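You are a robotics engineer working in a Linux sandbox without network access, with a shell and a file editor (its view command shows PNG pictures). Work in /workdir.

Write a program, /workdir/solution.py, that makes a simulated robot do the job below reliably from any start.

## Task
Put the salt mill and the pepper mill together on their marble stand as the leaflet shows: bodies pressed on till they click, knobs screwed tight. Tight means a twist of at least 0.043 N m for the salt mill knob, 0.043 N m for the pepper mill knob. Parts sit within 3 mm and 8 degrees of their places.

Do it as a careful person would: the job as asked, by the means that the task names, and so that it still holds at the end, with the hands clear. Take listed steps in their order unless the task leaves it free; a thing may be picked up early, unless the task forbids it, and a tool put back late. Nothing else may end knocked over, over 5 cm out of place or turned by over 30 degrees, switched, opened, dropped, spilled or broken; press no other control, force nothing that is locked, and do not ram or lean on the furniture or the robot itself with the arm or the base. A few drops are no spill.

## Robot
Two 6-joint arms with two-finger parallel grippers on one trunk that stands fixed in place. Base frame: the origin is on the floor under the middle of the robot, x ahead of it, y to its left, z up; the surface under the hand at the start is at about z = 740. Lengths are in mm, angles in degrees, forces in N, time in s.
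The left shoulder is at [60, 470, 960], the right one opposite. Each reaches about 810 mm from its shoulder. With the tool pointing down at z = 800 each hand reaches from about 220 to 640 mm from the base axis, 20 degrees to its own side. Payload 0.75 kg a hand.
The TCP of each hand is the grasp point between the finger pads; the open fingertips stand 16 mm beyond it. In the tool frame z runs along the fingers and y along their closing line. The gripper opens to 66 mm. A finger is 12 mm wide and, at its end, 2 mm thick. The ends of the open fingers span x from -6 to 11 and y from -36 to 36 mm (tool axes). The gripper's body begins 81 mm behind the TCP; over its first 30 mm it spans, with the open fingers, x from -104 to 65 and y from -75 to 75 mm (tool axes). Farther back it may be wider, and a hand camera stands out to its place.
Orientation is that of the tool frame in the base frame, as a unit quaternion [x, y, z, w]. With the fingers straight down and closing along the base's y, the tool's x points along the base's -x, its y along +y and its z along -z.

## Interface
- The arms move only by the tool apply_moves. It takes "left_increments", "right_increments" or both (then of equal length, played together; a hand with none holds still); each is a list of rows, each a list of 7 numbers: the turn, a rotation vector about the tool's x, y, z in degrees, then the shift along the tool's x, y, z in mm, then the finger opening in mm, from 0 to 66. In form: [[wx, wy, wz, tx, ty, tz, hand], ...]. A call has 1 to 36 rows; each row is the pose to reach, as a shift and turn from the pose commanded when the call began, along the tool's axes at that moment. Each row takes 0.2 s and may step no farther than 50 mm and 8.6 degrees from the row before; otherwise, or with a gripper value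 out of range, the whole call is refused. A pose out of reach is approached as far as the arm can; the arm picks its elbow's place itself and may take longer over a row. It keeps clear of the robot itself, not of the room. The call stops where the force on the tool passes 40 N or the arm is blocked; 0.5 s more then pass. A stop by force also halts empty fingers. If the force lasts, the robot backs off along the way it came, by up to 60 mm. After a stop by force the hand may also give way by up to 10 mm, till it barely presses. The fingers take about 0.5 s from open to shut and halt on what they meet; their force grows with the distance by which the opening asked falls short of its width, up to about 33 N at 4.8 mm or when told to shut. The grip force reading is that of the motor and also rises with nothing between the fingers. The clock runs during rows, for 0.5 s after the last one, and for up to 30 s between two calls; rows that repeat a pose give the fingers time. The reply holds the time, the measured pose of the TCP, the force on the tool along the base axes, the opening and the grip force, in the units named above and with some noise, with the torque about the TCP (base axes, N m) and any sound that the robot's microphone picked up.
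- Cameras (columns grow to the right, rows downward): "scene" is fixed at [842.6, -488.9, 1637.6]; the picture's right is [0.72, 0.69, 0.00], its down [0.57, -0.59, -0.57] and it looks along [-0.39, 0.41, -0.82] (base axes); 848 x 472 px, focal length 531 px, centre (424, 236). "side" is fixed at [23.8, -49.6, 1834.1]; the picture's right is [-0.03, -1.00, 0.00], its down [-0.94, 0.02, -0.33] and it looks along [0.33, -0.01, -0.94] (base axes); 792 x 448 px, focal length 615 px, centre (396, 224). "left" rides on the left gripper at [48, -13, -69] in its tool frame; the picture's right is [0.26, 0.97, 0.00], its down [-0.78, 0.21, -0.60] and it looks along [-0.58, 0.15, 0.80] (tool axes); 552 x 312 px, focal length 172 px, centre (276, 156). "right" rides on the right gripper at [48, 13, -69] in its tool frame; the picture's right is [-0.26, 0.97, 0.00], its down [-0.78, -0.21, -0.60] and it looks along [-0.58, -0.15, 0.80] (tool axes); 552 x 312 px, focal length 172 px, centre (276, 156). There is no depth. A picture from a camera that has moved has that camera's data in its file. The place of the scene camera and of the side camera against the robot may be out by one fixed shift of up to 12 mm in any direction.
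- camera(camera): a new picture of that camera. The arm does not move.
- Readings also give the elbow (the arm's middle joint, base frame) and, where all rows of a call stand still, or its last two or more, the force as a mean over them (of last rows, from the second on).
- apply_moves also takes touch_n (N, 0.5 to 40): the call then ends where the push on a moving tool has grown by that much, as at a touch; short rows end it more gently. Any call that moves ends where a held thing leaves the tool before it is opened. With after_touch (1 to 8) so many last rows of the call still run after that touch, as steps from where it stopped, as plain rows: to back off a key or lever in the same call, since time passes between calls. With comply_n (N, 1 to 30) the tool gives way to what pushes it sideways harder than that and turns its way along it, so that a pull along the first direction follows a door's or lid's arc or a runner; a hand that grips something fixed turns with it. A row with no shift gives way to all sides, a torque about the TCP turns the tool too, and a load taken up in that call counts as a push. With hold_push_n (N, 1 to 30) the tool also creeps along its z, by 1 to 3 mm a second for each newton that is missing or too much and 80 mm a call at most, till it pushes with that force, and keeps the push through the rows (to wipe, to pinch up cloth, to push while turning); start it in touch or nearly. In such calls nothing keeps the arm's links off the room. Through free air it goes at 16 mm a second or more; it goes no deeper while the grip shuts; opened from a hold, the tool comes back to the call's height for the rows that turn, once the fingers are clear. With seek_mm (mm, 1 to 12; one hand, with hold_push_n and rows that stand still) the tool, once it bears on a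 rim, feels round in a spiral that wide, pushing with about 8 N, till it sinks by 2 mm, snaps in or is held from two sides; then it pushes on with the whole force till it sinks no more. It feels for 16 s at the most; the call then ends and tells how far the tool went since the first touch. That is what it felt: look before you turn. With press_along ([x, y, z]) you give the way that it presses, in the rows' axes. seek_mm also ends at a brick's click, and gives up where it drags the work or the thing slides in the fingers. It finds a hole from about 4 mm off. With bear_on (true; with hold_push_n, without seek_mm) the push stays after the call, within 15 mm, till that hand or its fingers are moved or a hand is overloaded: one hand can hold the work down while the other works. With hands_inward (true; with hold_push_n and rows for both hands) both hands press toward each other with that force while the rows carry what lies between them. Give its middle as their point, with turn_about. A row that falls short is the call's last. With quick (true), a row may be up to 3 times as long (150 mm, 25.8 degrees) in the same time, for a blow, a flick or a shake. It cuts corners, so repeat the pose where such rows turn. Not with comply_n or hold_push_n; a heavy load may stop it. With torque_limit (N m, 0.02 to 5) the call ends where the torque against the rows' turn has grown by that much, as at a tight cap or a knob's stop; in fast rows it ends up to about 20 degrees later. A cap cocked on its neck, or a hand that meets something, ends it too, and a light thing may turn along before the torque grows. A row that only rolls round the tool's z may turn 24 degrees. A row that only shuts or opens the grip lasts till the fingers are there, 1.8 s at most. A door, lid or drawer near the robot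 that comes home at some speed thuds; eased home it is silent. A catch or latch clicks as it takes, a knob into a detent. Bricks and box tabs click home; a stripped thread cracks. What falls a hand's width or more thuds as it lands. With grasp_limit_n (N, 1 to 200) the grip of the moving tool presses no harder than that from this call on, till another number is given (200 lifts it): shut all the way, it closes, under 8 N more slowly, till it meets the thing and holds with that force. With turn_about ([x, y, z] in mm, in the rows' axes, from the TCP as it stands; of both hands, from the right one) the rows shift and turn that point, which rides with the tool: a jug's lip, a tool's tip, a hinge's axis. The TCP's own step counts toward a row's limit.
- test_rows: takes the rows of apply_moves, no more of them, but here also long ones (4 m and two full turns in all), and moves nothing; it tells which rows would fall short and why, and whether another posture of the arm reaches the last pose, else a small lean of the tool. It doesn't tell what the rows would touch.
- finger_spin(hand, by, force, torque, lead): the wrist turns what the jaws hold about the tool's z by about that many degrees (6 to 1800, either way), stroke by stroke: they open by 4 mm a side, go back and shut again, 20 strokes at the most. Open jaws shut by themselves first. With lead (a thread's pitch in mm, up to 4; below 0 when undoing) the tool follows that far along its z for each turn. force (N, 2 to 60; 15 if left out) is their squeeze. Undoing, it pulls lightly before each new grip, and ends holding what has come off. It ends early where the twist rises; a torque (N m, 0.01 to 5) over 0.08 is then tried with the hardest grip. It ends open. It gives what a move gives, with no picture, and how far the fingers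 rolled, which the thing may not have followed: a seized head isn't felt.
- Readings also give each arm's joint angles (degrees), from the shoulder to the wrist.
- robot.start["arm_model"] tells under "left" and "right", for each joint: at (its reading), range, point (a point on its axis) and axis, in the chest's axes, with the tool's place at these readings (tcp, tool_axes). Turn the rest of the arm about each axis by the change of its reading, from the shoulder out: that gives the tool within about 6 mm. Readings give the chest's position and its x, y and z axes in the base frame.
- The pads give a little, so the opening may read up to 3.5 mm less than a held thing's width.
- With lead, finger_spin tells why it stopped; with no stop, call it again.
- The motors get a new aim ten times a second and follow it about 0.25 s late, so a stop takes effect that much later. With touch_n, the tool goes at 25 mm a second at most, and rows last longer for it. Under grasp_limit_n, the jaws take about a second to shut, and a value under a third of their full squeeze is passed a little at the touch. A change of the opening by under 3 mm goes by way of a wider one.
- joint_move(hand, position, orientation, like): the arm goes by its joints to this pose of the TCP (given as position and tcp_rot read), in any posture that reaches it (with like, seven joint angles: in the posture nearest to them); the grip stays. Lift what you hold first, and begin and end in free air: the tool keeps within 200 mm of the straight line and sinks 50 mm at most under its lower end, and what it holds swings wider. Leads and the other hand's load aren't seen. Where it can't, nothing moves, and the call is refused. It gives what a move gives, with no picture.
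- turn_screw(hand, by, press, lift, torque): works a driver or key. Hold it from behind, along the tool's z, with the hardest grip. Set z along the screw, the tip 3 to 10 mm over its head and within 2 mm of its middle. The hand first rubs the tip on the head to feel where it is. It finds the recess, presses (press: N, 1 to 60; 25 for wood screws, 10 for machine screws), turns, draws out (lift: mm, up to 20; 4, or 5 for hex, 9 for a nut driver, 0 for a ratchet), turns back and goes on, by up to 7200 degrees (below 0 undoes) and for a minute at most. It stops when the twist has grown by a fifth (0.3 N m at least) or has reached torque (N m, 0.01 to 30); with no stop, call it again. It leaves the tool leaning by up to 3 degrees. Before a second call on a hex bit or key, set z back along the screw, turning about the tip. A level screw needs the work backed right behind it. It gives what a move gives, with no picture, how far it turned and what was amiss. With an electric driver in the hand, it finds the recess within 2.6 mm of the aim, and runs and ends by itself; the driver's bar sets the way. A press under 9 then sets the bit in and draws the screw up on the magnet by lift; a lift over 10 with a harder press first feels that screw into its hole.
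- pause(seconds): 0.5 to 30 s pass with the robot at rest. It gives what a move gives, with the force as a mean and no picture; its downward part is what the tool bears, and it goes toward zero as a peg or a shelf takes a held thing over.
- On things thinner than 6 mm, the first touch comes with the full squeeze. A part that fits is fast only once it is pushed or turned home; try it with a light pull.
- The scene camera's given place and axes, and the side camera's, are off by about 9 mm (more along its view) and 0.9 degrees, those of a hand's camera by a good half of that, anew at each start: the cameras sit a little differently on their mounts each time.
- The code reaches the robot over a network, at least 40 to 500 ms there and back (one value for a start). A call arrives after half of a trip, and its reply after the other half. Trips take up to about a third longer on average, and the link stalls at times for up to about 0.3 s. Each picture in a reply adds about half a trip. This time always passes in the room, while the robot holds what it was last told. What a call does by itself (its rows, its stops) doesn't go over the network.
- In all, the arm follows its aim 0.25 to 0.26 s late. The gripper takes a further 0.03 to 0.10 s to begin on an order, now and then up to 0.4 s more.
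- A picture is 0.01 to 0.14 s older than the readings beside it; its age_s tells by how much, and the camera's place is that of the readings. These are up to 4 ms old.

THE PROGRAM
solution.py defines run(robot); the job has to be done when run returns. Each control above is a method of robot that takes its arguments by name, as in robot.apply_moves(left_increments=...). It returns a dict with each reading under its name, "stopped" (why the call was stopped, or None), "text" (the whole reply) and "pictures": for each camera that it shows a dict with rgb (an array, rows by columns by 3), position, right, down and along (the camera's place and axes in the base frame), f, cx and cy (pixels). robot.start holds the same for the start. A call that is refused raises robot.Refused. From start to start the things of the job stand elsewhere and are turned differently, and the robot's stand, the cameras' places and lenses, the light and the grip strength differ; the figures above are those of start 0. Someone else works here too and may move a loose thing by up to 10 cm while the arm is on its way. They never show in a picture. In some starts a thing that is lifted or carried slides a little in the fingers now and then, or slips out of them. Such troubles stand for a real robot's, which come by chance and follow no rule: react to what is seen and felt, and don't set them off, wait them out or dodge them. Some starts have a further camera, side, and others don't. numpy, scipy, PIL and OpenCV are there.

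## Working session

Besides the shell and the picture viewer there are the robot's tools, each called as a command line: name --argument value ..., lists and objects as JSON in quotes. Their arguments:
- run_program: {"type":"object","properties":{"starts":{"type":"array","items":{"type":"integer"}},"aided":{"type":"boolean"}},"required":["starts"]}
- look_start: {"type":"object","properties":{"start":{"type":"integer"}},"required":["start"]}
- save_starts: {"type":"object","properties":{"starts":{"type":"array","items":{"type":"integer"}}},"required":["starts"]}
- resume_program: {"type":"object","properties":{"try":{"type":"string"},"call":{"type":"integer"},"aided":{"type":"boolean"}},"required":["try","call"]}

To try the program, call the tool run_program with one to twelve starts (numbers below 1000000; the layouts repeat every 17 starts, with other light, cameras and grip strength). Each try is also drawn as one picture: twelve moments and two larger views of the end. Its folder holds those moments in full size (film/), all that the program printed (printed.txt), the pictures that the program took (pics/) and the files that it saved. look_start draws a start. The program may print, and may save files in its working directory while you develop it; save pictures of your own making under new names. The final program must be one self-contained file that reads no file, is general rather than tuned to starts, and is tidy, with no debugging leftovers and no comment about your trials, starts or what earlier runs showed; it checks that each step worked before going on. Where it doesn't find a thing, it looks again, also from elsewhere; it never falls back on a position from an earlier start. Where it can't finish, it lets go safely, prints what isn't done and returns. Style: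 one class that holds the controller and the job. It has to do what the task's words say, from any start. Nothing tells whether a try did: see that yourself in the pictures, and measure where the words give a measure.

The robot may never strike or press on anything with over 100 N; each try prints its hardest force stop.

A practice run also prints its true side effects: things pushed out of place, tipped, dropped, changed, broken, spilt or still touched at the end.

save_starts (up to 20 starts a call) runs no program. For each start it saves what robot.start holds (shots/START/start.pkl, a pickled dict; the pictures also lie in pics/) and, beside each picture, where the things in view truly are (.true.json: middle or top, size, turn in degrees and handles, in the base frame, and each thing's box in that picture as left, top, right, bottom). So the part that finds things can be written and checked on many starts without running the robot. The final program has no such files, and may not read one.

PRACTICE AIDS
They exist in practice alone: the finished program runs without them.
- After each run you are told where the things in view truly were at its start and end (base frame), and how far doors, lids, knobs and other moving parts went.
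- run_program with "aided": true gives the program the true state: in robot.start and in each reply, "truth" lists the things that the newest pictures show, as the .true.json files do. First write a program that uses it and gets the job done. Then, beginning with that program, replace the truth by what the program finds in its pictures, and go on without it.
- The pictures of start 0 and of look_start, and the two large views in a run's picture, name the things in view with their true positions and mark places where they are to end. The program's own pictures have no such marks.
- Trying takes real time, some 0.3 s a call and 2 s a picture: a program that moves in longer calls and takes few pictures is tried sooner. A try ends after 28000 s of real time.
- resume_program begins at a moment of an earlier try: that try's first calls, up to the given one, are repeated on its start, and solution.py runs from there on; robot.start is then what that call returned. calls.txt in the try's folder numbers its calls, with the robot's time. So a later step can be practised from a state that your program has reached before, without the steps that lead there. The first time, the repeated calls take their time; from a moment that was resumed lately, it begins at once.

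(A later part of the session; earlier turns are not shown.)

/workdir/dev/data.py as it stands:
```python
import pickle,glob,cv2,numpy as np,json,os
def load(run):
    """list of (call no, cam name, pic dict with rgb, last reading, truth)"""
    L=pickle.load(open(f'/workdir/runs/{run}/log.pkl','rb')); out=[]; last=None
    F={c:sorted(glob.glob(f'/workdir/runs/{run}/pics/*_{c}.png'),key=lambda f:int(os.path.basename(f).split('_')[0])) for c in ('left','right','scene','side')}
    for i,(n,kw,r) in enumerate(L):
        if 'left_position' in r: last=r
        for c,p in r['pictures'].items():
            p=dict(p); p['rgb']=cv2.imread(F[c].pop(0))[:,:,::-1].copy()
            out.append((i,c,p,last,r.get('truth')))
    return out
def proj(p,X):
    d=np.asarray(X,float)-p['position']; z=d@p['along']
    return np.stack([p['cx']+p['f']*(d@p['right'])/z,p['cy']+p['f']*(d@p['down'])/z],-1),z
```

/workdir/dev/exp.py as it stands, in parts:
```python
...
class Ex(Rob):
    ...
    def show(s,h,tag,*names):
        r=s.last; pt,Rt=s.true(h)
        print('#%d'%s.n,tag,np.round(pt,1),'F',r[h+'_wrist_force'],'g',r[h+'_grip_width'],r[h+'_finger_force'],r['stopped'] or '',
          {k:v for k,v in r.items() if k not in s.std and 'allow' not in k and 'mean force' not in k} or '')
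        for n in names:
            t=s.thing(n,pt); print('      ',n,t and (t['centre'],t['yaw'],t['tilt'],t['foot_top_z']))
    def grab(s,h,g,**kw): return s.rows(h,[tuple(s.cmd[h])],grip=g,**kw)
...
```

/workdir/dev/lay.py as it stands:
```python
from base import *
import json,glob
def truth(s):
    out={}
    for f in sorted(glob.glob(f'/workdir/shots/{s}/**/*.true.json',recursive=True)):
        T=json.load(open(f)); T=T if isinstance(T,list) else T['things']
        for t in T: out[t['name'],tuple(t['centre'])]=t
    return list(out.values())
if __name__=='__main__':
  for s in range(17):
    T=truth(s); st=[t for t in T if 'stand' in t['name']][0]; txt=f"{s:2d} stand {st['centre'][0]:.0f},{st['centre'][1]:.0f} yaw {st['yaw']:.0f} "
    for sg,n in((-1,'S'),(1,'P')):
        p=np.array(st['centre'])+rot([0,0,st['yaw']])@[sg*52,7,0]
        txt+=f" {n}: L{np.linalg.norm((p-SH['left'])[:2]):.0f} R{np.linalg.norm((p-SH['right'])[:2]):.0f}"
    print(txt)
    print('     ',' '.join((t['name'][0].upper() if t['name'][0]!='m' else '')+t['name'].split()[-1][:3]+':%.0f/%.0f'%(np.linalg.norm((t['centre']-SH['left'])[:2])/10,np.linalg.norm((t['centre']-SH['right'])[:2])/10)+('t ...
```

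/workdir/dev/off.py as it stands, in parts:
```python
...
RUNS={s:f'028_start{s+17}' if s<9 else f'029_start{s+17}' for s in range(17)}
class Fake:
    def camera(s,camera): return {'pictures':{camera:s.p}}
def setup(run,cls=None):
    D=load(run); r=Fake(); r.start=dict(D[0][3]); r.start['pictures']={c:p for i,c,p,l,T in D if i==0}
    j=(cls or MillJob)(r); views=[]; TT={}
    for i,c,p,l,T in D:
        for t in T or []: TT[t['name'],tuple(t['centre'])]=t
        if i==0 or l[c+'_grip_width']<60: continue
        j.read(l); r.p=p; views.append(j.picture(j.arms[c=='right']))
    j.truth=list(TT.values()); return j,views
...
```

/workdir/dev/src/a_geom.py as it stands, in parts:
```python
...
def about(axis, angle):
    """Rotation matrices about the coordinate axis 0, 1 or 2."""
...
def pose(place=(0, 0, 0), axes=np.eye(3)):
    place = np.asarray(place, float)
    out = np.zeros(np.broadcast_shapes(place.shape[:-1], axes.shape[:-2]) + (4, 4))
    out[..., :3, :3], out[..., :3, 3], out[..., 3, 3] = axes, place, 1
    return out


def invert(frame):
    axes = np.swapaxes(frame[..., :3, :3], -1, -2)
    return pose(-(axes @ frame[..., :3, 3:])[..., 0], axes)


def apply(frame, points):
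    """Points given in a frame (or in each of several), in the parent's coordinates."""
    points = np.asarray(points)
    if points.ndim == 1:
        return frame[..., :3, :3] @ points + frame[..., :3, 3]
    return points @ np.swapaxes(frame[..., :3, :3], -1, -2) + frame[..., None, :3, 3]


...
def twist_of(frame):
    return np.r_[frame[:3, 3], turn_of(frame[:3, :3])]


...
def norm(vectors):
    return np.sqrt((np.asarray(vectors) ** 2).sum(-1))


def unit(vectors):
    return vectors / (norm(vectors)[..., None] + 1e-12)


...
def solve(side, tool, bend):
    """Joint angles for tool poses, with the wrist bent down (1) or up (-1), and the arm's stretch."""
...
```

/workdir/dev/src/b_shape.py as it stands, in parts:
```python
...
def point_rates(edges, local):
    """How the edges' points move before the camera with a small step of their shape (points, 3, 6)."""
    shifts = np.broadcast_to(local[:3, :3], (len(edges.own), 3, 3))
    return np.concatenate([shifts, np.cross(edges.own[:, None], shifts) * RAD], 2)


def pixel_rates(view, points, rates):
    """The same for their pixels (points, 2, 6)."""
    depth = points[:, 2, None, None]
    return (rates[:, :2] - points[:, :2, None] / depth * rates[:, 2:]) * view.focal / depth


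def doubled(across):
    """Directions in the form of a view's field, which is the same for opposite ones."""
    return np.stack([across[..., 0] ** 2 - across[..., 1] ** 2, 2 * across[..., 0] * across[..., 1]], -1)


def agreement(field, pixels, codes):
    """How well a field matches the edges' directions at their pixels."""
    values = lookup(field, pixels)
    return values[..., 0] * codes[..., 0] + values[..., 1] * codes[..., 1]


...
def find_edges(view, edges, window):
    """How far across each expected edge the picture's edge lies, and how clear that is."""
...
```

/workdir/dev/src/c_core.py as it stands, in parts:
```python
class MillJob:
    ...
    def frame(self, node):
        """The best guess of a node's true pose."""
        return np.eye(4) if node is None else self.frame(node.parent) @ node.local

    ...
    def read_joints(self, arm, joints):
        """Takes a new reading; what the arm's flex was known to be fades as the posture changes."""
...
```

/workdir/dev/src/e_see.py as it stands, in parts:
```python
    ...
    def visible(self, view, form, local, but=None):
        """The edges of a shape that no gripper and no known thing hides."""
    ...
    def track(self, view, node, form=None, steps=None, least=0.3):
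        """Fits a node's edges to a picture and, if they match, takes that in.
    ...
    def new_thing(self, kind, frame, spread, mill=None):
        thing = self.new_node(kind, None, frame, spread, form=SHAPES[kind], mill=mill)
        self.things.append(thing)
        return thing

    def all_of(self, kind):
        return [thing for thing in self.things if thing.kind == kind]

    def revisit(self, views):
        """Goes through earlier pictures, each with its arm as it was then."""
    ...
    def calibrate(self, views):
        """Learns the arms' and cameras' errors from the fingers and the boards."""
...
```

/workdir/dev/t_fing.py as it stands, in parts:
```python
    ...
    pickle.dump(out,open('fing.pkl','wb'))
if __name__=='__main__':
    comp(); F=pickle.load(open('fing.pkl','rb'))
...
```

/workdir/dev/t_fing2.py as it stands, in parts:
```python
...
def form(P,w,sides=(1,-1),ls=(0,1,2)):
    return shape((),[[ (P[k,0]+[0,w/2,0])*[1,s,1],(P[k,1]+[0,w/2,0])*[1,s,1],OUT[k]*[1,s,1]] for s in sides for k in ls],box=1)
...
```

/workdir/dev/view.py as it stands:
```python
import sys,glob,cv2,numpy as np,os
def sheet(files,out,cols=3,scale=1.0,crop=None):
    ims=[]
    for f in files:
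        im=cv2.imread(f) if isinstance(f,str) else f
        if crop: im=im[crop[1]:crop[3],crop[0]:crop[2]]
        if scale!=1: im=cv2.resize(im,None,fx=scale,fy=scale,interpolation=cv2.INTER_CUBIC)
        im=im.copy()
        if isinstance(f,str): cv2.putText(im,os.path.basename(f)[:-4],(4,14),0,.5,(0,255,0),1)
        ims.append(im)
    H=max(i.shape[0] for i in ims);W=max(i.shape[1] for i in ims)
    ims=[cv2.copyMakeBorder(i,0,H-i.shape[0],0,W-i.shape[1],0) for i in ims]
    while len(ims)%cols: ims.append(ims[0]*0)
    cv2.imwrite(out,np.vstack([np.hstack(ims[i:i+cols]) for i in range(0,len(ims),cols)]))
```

```bash
cd /workdir/dev; cat > t8.py <<'EOF'
from off import *
import collections
def world(s,run=None):
    j,V=setup(run or RUNS[s]); j.calibrate(V); j.cov*=4
    for t in j.truth:
        k=t['name'].split()[-1]
        if t['tilt']==0 and k in SHAPES and k!='board':
            z=STAND_TOP if k=='stand' else t['foot_top_z'][0]
            j.new_thing(k,pose([*t['centre'][:2],z],about(2,t['yaw'])),[.4,.4,.2,.2,.2,.4] if k!='stand' else [3,3,.2,.1,.1,1],t['name'].split()[0])
    return j,V
def sweep(j,V):
    for v in j.revisit(V):
        for t in sorted(j.things,key=lambda t:-t.form.size): j.track(v,t,least=.25)
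ST=collections.defaultdict(list)
def stats(j,V):
    for v in V:
        for t in j.things:
            loc=invert(v.camera)@j.frame(t); m=apply(loc,t.form.middle)
            if m[2]<40 or norm(m)>400: continue
            j.read_joints(v.arm,v.joints); e=j.visible(v,t.form,loc,t)
            if len(e.own)<10: continue
            off,w=find_edges(v,e,2); A=(e.across[...,None]*pixel_rates(v,e.points,point_rates(e,loc))).sum(1)[:,:3]
            ag=agreement(v.field,e.pixels[None],doubled(e.across))[0]
            for o,a,f,ww,g in zip(e.own,A,off,w,ag):
                if t.kind in('board','stand'):
                    b=t.form.box[1]
                    if abs(abs(o[0])-b[0])<1e-6 or abs(abs(o[1])-b[1])<1e-6:
                        ax=int(abs(abs(o[1])-b[1])<1e-6); key=(t.kind,'xy'[ax]+('+-'[int(o[ax]<0)] if t.kind=='stand' else ''),o[2]); d=[a[ax]*np.sign(o[ax]),a[2]]
                    else:
                        sd='salt' if o[0]<0 else 'pepper'; r=o-SEATS[sd]; key=('seat',round(norm(r[:2]),1),round(o[2])); d=[a[:2]@unit(r[:2]),a[2]]
                        ST['seatxy',sd,0].append([a[0],a[1],f,ww,g])
                else:
                    r=np.r_[norm(o[:2]),o[2]]; c=t.form.solids[0][1].corners; i=norm(c-r).argmin()
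                    key=(t.kind,*c[i],'rim' if norm(c[i]-r)<1e-6 else 'fl'); d=[a[:2]@unit(o[:2]),a[2]]
                ST[key].append([*d,f,ww,g])
def report(only=None):
    for k in sorted(ST,key=str):
        X=np.array(ST[k]); A,f,w=X[:,:2],X[:,2],X[:,3]; x=np.zeros(2)
        if len(X)<150: continue
        for i in range(8): W=w/(1+((f-A@x)/.6)**2)**2; x=np.linalg.solve(A.T@(A*W[:,None])+np.eye(2)*W.sum()*.01,A.T@(W*f))
        print(*k,'n%d'%len(X),'d',x,'ag %.2f'%X[:,4].mean(),end=' ;  ' )
if __name__=='__main__':
    for s in map(int,sys.argv[1:]):
        j,V=world(s); sweep(j,V); sweep(j,V); sweep(j,V); stats(j,V)
        print(s,[np.round(j.frame(t)[:2,3],1).tolist() for t in j.all_of('board')+j.all_of('stand')],j.arms[0].offsets,j.arms[1].offsets,np.array([twist_of(v.camera@np.eye(4))[0]*0 for v in V]).std())
    report()
EOF
time python t8.py 0 1 2 3 4 5 6 7 8 9 11 13
```

```text
0 [[453.3, 223.4], [453.6, -313.9], [482.9, -81.3]] [ 0.3   0.35 -0.66 -0.38  1.25  1.73] [ 0.54  0.87 -1.5  -2.2   2.04  2.84] 0.0
1 [[453.5, 272.4], [453.8, -262.8], [494.0, -21.5]] [ 0.47 -0.31  0.04 -1.25  0.09  0.29] [ 0.85  0.57 -1.01 -1.86  0.76 -1.63] 0.0
2 [[452.8, -313.9], [453.4, 223.1], [330.0, -53.8]] [-0.78  0.8  -1.02  2.56  1.44 -2.71] [-0.36  0.66 -0.95 -0.06  1.73  2.14] 0.0
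3 [[454.0, 223.0], [453.7, -313.0], [404.3, -58.4]] [-0.37  0.08 -0.42  0.69  0.27 -0.44] [-0.13 -0.07  0.13  0.72 -0.59 -2.55] 0.0
4 [[453.0, -213.5], [454.4, 323.1], [505.6, 54.6]] [-2.12  0.21 -0.12  5.05 -0.68 -4.98] [-1.1   0.78 -1.21  2.2   2.16  1.33] 0.0
5 [[453.2, -213.1], [452.2, 315.3], [522.2, 44.9]] [ 0.13  0.28 -0.26  0.03  0.58 -2.02] [-0.76  0.23 -0.63  1.99  0.93 -2.63] 0.0
6 [[404.1, 272.6], [403.9, -262.8], [396.5, 6.5]] [ 0.3   0.34 -0.51 -0.54  0.74 -1.95] [-1.09 -0.59  0.71  3.6  -0.86  0.42] 0.0
7 [[453.4, 323.5], [453.6, -213.9], [470.2, 51.7]] [ 0.53  0.1  -0.05 -0.51  0.63  0.93] [ 0.83  0.68 -1.21 -2.72  1.79  0.05] 0.0
8 [[453.2, -162.9], [449.2, 377.9], [505.2, 104.1]] [-2.05 -0.18  0.08  4.52 -1.42 -0.88] [-0.9   0.74 -0.97  1.67  1.79  2.19] 0.0
9 [[448.4, 331.5], [460.0, -234.3], [506.6, 41.1]] [ 1.17  0.27 -0.57 -1.84  1.96  2.61] [-0.06 -0.18  0.31  0.45 -0.49  6.31] 0.0
11 [[403.4, -213.1], [404.1, 323.3], [394.7, 56.0]] [ 1.22 -0.08 -0.29 -2.99  0.74  1.56] [-0.82  0.1  -0.45  2.08  1.03  0.2 ] 0.0
13 [[453.6, 223.5], [453.5, -313.3], [494.3, -40.2]] [-0.67  0.45 -0.81  2.22  1.07 -2.33] [ 0.56 -0.38  0.33 -0.66 -1.39  0.83] 0.0
board x -12.0 n277 d [-0.77  0.41] ag 0.87 ;  board x 0.0 n7866 d [ 0.05 -0.01] ag 0.69 ;  board y 0.0 n7104 d [-0.03  0.17] ag 0.71 ;  body 13.6 100.0 rim n2296 d [-0.04 -0.43] ag 0.92 ;  body 21.3 58.0 fl n307 d [-0.09 -0.15] ag 0.80 ;  body 21.4 48.0 fl n295 d [-0.37 -0.07] ag 0.78 ;  body 22.1 68.0 fl n346 d [ 0.24 -0.05] ag 0.81 ;  body 23.4 35.0 fl n384 d [-0.3  -0.04] ag 0.73 ;  body 23.7 79.0 fl n311 d [ 0.25 -0.03] ag 0.80 ;  body 24.4 100.0 rim n4097 d [0.06 0.13] ag 0.79 ;  body 25.3 88.0 fl n329 d [-0.03 -0.7 ] ag 0.71 ;  body 25.3 88.0 rim n586 d [ 0.01 -0.19] ag 0.70 ;  body 25.6 22.0 fl n310 d [-0.25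 -0.12] ag 0.70 ;  body 26.5 0.0 fl n239 d [-0.43  0.  ] ag 0.62 ;  body 26.5 0.0 rim n2289 d [-0.06  0.05] ag 0.74 ;  body 26.6 12.0 fl n346 d [-0.27  0.16] ag 0.62 ;  body 26.6 12.0 rim n378 d [ 0.07 -0.06] ag 0.58 ;  bush 19.0 16.0 rim n2950 d [-0.18  0.02] ag 0.70 ;  bush 19.0 7.0 fl n173 d [ 0.24 -0.  ] ag 0.53 ;  bush 19.0 7.0 rim n1374 d [0.08 0.6 ] ag 0.74 ;  bush 4.3 16.0 rim n691 d [-0.66  0.68] ag 0.80 ;  foot 17.5 18.0 rim n2839 d [ 0.56 -0.59] ag 0.67 ;  foot 17.5 9.4 rim n1489 d [-0.31  0.88] ag 0.73 ;  foot 20.4 12.0 fl n154 d [ 0.44 -0.  ] ag 0.37 ;  foot 20.4 12.0 rim n1505 d [0.27 0.49] ag 0.73 ;  foot 20.4 18.0 rim n3290 d [-0.21  0.55] ag 0.67 ;  foot 27.0 0.0 fl n196 d [-0.27 -0.  ] ag 0.82 ;  foot 27.0 0.0 rim n1927 d [-0.39  0.68] ag 0.85 ;  foot 27.0 12.0 rim n4387 d [ 0.   -0.27] ag 0.87 ;  foot 3.1 2.0 rim n223 d [-0.12 -0.25] ag 0.17 ;  foot 3.1 9.4 rim n645 d [ 0.07 -0.1 ] ag 0.58 ;  knob 5.5 19.0 rim n473 d [ 0.2 -0.7] ag 0.62 ;  knob 8.4 1.5 rim n343 d [-0.56  0.27] ag 0.72 ;  knob 8.4 15.0 rim n331 d [0.15 0.02] ag 0.74 ;  ring 12.7 0.0 rim n934 d [0.38 1.04] ag 0.52 ;  ring 12.7 18.0 rim n2090 d [-0.2  -0.07] ag 0.83 ;  ring 17.0 0.0 fl n239 d [-0.34 -0.  ] ag 0.61 ;  ring 17.0 0.0 rim n1301 d [-0.5   0.69] ag 0.76 ;  ring 17.0 18.0 fl n162 d [-0.13 -0.  ] ag 0.80 ;  ring 17.0 18.0 rim n2801 d [ 0.08 -0.23] ag 0.82 ;  seat 28.0 2 n2989 d [-0.06 -0.21] ag 0.86 ;  seat 28.0 5 n5454 d [-0.01 -0.24] ag 0.86 ;  seat 30.5 2 n2695 d [ 0.31 -0.26] ag 0.85 ;  seat 30.5 5 n5949 d [ 0.37 -0.13] ag 0.86 ;  seatxy pepper 0 n8128 d [-0.06 -0.26] ag 0.92 ;  seatxy salt 0 n8995 d [ 0.01 -0.07] ag 0.80 ;  shaft 11.6 7.0 fl n324 d [0.43 0.15] ag 0.58 ;  shaft 11.6 7.0 rim n2098 d [-0.11 -0.59] ag 0.65 ;  shaft 2.3 139.0 fl n316 d [ 0.17 -0.  ] ag 0.59 ;  shaft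 2.3 155.0 fl n192 d [0.09 0.  ] ag 0.59 ;  shaft 2.3 155.0 rim n441 d [-0.21 -0.11] ag 0.30 ;  shaft 3.7 137.0 fl n1753 d [0.25 0.  ] ag 0.83 ;  shaft 3.7 137.0 rim n162 d [0.04 0.57] ag 0.65 ;  shaft 3.7 21.5 fl n2830 d [ 0.28 -0.  ] ag 0.67 ;  shaft 3.7 21.5 rim n419 d [-0.69  0.33] ag 0.61 ;  shaft 6.4 21.5 fl n252 d [0.2  0.07] ag 0.65 ;  shaft 6.4 21.5 rim n1396 d [0.12 0.11] ag 0.30 ;  spring 4.8 22.0 rim n742 d [-0.11  0.9 ] ag 0.35 ;  spring 6.1 0.0 fl n305 d [ 0.14 -0.  ] ag 0.53 ;  spring 6.1 0.0 rim n444 d [-0.02  0.23] ag 0.52 ;  spring 6.1 22.0 fl n196 d [ 0.14 -0.  ] ag 0.55 ;  spring 6.1 22.0 rim n945 d [ 0.18 -0.31] ag 0.43 ;  stand x+ 0.0 n1169 d [-0.2   0.32] ag 0.71 ;  stand x- -18.0 n192 d [-1.    0.57] ag 0.83 ;  stand x- 0.0 n1360 d [-0.42 -0.45] ag 0.51 ;  stand y+ -18.0 n267 d [-0.7  1.1] ag 0.85 ;  stand y+ 0.0 n1992 d [-0.1  -0.29] ag 0.53 ;  stand y- -18.0 n517 d [-1.31  1.04] ag 0.83 ;  stand y- 0.0 n1864 d [-0.66 -0.93] ag 0.59 ;  top 21.2 29.5 rim n229 d [ 0.18 -0.07] ag 0.87 ;  top 22.3 0.0 rim n830 d [ 0.05 -0.32] ag 0.70 ;  top 24.1 25.4 rim n804 d [-0.12  0.17] ag 0.86 ;  top 25.3 20.0 rim n434 d [-0.28  0.07] ag 0.81 ;  top 25.6 16.0 rim n872 d [-0.19 -0.21] ag 0.77 ;  top 3.7 34.0 rim n487 d [-0.79  0.56] ag 0.68 ;  
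real	1m2.539s
user	1m53.806s
sys	0m0.243s
```

```bash
cd /workdir/dev; ls -la . src; cat src/a_geom.py
```

```text
.:
total 34940
drwxr-xr-x 4 agent agent     4096 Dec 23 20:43 .
drwxr-xr-x 8 agent agent     4096 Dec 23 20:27 ..
drwxr-xr-x 2 agent agent     4096 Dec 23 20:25 __pycache__
-rw-r--r-- 1 agent agent   468561 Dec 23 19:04 ba.pkl
-rw-r--r-- 1 agent agent     3962 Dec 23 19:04 ba.py
-rw-r--r-- 1 agent agent     4874 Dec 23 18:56 base.py
-rw-r--r-- 1 agent agent     1268 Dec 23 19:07 cal.pkl
-rw-r--r-- 1 agent agent     1024 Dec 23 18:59 crops.py
-rw-r--r-- 1 agent agent     1127 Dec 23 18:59 crops2.py
-rw-r--r-- 1 agent agent      796 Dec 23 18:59 data.py
-rw-r--r-- 1 agent agent     2355 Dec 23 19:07 em.py
-rw-r--r-- 1 agent agent     6763 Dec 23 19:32 exp.py
-rw-r--r-- 1 agent agent 35155707 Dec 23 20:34 fing.pkl
-rw-r--r-- 1 agent agent      477 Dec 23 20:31 fing.py
-rw-r--r-- 1 agent agent     5776 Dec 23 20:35 fing2.pkl
-rw-r--r-- 1 agent agent     1165 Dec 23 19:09 kid.py
-rw-r--r-- 1 agent agent     1037 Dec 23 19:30 lay.py
-rw-r--r-- 1 agent agent     1412 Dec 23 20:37 off.py
-rw-r--r-- 1 agent agent     1005 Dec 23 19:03 ov.py
-rw-r--r-- 1 agent agent     3090 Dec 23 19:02 pnp.py
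-rw-r--r-- 1 agent agent      489 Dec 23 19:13 sid.py
drwxr-xr-x 2 agent agent     4096 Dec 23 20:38 src
-rw-r--r-- 1 agent agent      607 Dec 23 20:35 t3.py
-rw-r--r-- 1 agent agent      583 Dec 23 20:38 t4.py
-rw-r--r-- 1 agent agent      486 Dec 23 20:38 t5.py
-rw-r--r-- 1 agent agent      808 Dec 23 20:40 t6.py
-rw-r--r-- 1 agent agent      667 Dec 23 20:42 t7.py
-rw-r--r-- 1 agent agent     2675 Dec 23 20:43 t8.py
-rw-r--r-- 1 agent agent     1401 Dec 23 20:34 t_fing.py
-rw-r--r-- 1 agent agent     3193 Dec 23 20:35 t_fing2.py
-rw-r--r-- 1 agent agent      746 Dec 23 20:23 t_kin.py
-rw-r--r-- 1 agent agent      254 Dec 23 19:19 tr.py
-rw-r--r-- 1 agent agent      735 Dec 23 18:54 view.py
-rw-r--r-- 1 agent agent     6515 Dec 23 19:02 vis0.py
-rw-r--r-- 1 agent agent      830 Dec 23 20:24 wrap.py

src:
total 68
drwxr-xr-x 2 agent agent  4096 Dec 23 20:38 .
drwxr-xr-x 4 agent agent  4096 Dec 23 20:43 ..
-rw-r--r-- 1 agent agent  7032 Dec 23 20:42 a_geom.py
-rw-r--r-- 1 agent agent 16460 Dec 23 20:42 b_shape.py
-rw-r--r-- 1 agent agent  5094 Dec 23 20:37 c_core.py
-rw-r--r-- 1 agent agent  4438 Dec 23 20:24 d_move.py
-rw-r--r-- 1 agent agent 15454 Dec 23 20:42 e_see.py
"""Assembles a salt mill and a pepper mill on their marble stand.

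Lengths are in mm, angles in degrees, poses are 4 x 4 matrices in the base frame.

The hand cameras find the parts by their outlines. One Kalman filter holds the errors of the arms,
of the cameras and of every thing, so that each picture calibrates the robot and places the parts.
"""
from types import SimpleNamespace as Record

import cv2
import numpy as np
from scipy.spatial.transform import Rotation

RAD = np.pi / 180
UP = np.array([0.0, 0.0, 1.0])


# ---------------------------------------------------------------- poses

def turn(vector):
    """Rotation matrix of a rotation vector."""
    return Rotation.from_rotvec(np.asarray(vector, float) * RAD).as_matrix()


def turn_of(matrix):
    """Rotation vector of a rotation matrix."""
    return Rotation.from_matrix(matrix).as_rotvec() / RAD


def about(axis, angle):
    """Rotation matrices about the coordinate axis 0, 1 or 2."""
    angle = np.asarray(angle, float) * RAD
    i, j = (axis + 1) % 3, (axis + 2) % 3
    out = np.zeros(angle.shape + (3, 3))
    out[..., axis, axis] = 1
    out[..., i, i] = out[..., j, j] = np.cos(angle)
    out[..., j, i] = np.sin(angle)
    out[..., i, j] = -out[..., j, i]
    return out


def pose(place=(0, 0, 0), axes=np.eye(3)):
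    place = np.asarray(place, float)
    out = np.zeros(np.broadcast_shapes(place.shape[:-1], axes.shape[:-2]) + (4, 4))
    out[..., :3, :3], out[..., :3, 3], out[..., 3, 3] = axes, place, 1
    return out


def invert(frame):
    axes = np.swapaxes(frame[..., :3, :3], -1, -2)
    return pose(-(axes @ frame[..., :3, 3:])[..., 0], axes)


def apply(frame, points):
    """Points given in a frame (or in each of several), in the parent's coordinates."""
    points = np.asarray(points)
    if points.ndim == 1:
        return frame[..., :3, :3] @ points + frame[..., :3, 3]
    return points @ np.swapaxes(frame[..., :3, :3], -1, -2) + frame[..., None, :3, 3]


def shifted(frame, shift):
    """A pose moved along the base axes."""
    return pose(shift) @ frame


def twist(step):
    """The pose of a small step: three shifts and three turns."""
    return pose(step[..., :3], turn(step[..., 3:]))


def twist_of(frame):
    return np.r_[frame[:3, 3], turn_of(frame[:3, :3])]


def carry_over(frame):
    """Matrix that takes a small step of a parent to the step that a frame fixed in it makes."""
    back = frame[:3, :3].T
    out = np.zeros((6, 6))
    out[:3, :3] = out[3:, 3:] = back
    out[:3, 3:] = back @ np.cross(np.eye(3), frame[:3, 3]).T * RAD
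    return out


def norm(vectors):
    return np.sqrt((np.asarray(vectors) ** 2).sum(-1))


def unit(vectors):
    return vectors / (norm(vectors)[..., None] + 1e-12)


def lean(frame):
    """Angle between the z of a pose and the vertical."""
    return np.arccos(np.clip(frame[..., 2, 2], -1, 1)) / RAD


def upright(frame):
    """The smallest rotation that stands the z of a pose upright."""
    return turn(unit(np.cross(frame[:3, 2] + [1e-9, 0, 0], UP)) * lean(frame))


def pointing(heading, tilt):
    """Tool axes with the fingers down, raised by the tilt towards the heading."""
    return about(2, heading) @ about(1, 180 - np.asarray(tilt, float))


def grid(*axes):
    """All combinations of some values, as one flat array for each."""
    return [a.ravel() for a in np.meshgrid(*axes, indexing="ij")]


# ---------------------------------------------------------------- arms

SHOULDERS = {"left": np.array([60.0, 470.0, 960.0]), "right": np.array([60.0, -470.0, 960.0])}
UPPER_ARM, FOREARM, HAND = 305.94, 300.0, 199.6
# Joints: waist, shoulder, elbow, forearm roll, wrist pitch, hand roll.
JOINT_LOW = np.array([-175, -92.7, -9.3, -175, -105, -175])
JOINT_HIGH = np.array([175, 81.3, 166.7, 175, 126, 175])
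JOINT_ZERO = np.array([0, 11.31, -11.31, 0, 0, 0])
JOINT_SIGN = {"left": np.array([-1, 1, 1, -1, 1, -1]), "right": np.ones(6)}


def chain(side, joints):
    """Tool pose, the places of elbow and wrist, and the joints' axes."""
    waist, shoulder, elbow, roll, pitch, spin = np.moveaxis(joints, -1, 0)
    base = about(2, waist)
    fore = base @ about(1, shoulder + elbow - 90) @ about(0, roll)
    axes = fore @ about(1, pitch) @ about(0, spin) @ about(1, 90)
    middle = SHOULDERS[side] + UPPER_ARM * (base @ about(1, shoulder))[..., 2]
    wrist = middle + FOREARM * fore[..., 0]
    hinges = [base[..., 2], base[..., 1], base[..., 1], fore[..., 0], fore[..., 1], axes[..., 2]]
    return Record(tool=pose(wrist + HAND * axes[..., 2], axes), elbow=middle, wrist=wrist,
                  hinges=np.stack(hinges, -2))


def jacobian(side, joints, point):
    """How a point on the tool shifts and the tool turns, in base axes, for a degree of each joint."""
    arm = chain(side, joints)
    pivots = np.array([SHOULDERS[side]] * 2 + [arm.elbow] + [arm.wrist] * 3)
    return np.vstack([np.cross(arm.hinges, point - pivots).T * RAD, arm.hinges.T])


def solve(side, tool, bend):
    """Joint angles for tool poses, with the wrist bent down (1) or up (-1), and the arm's stretch."""
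    axes = tool[..., :3, :3]
    wrist = tool[..., :3, 3] - HAND * axes[..., 2] - SHOULDERS[side]
    out, height, stretch = norm(wrist[..., :2]), wrist[..., 2], norm(wrist)
    waist = np.arctan2(wrist[..., 1], wrist[..., 0]) / RAD
    cosine = (UPPER_ARM ** 2 + stretch ** 2 - FOREARM ** 2) / (2 * UPPER_ARM * stretch)
    shoulder = np.arctan2(out, height) - np.arccos(np.clip(cosine, -1, 1))
    slope = np.arctan2(UPPER_ARM * np.cos(shoulder) - height, out - UPPER_ARM * np.sin(shoulder))
    m = about(1, -slope / RAD) @ about(2, -waist) @ axes @ about(1, -90)
    angles = [waist * RAD, shoulder, slope - shoulder + np.pi / 2,
              np.arctan2(bend * m[..., 1, 0], -bend * m[..., 2, 0]),
              bend * np.arccos(np.clip(m[..., 0, 0], -1, 1)),
              np.arctan2(bend * m[..., 0, 1], bend * m[..., 0, 2])]
    return np.stack(angles, -1) / RAD, stretch


def joint_lag(side, joints):
    """Reading less command of each joint, when it has risen and when it has fallen."""
    arm = chain(side, joints)
    out = about(2, joints[0])[:, 0]
    upper, fore, hand = np.sin(joints[1] * RAD), arm.hinges[3] @ out, arm.hinges[5] @ out
    shoulder, elbow = 0.35 * upper + 0.35 * fore + 0.1 * hand, 0.8 * fore + 0.2 * hand
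    pitch, roll = 0.3 * np.cross(arm.hinges[5], -UP) @ arm.hinges[4:2:-1].T
    return np.array([[-0.1, 0.7 * shoulder - 0.14, -0.08, roll - 0.2, pitch - 0.22, -0.2],
                     [0.1, 3.4 * shoulder - 0.2, 1.2 * elbow, roll + 0.2, pitch + 0.22, 0.2]])


PLAY_LIMIT = np.array([0.4, 1.2, 0.8, 0.6, 0.6, 0.6])
JOINT_SPREAD = np.array([1.3, 0.7, 0.8, 2.3, 1.6, 2.3])
FLEX_SPREAD = np.array([0.9, 0.9, 0.9, 0.2, 0.2, 0.2])
FLEX_RANGE = np.array([60, 40, 40, 90, 90, 120])
MOUNT_SPREAD = np.array([3.2, 3.2, 7.5, 0.45, 0.45, 0.45])


def camera_pose(picture):
    axes = np.array([picture["right"], picture["down"], picture["along"]]).T
    return pose(picture["position"], Rotation.from_matrix(axes).as_matrix())
```

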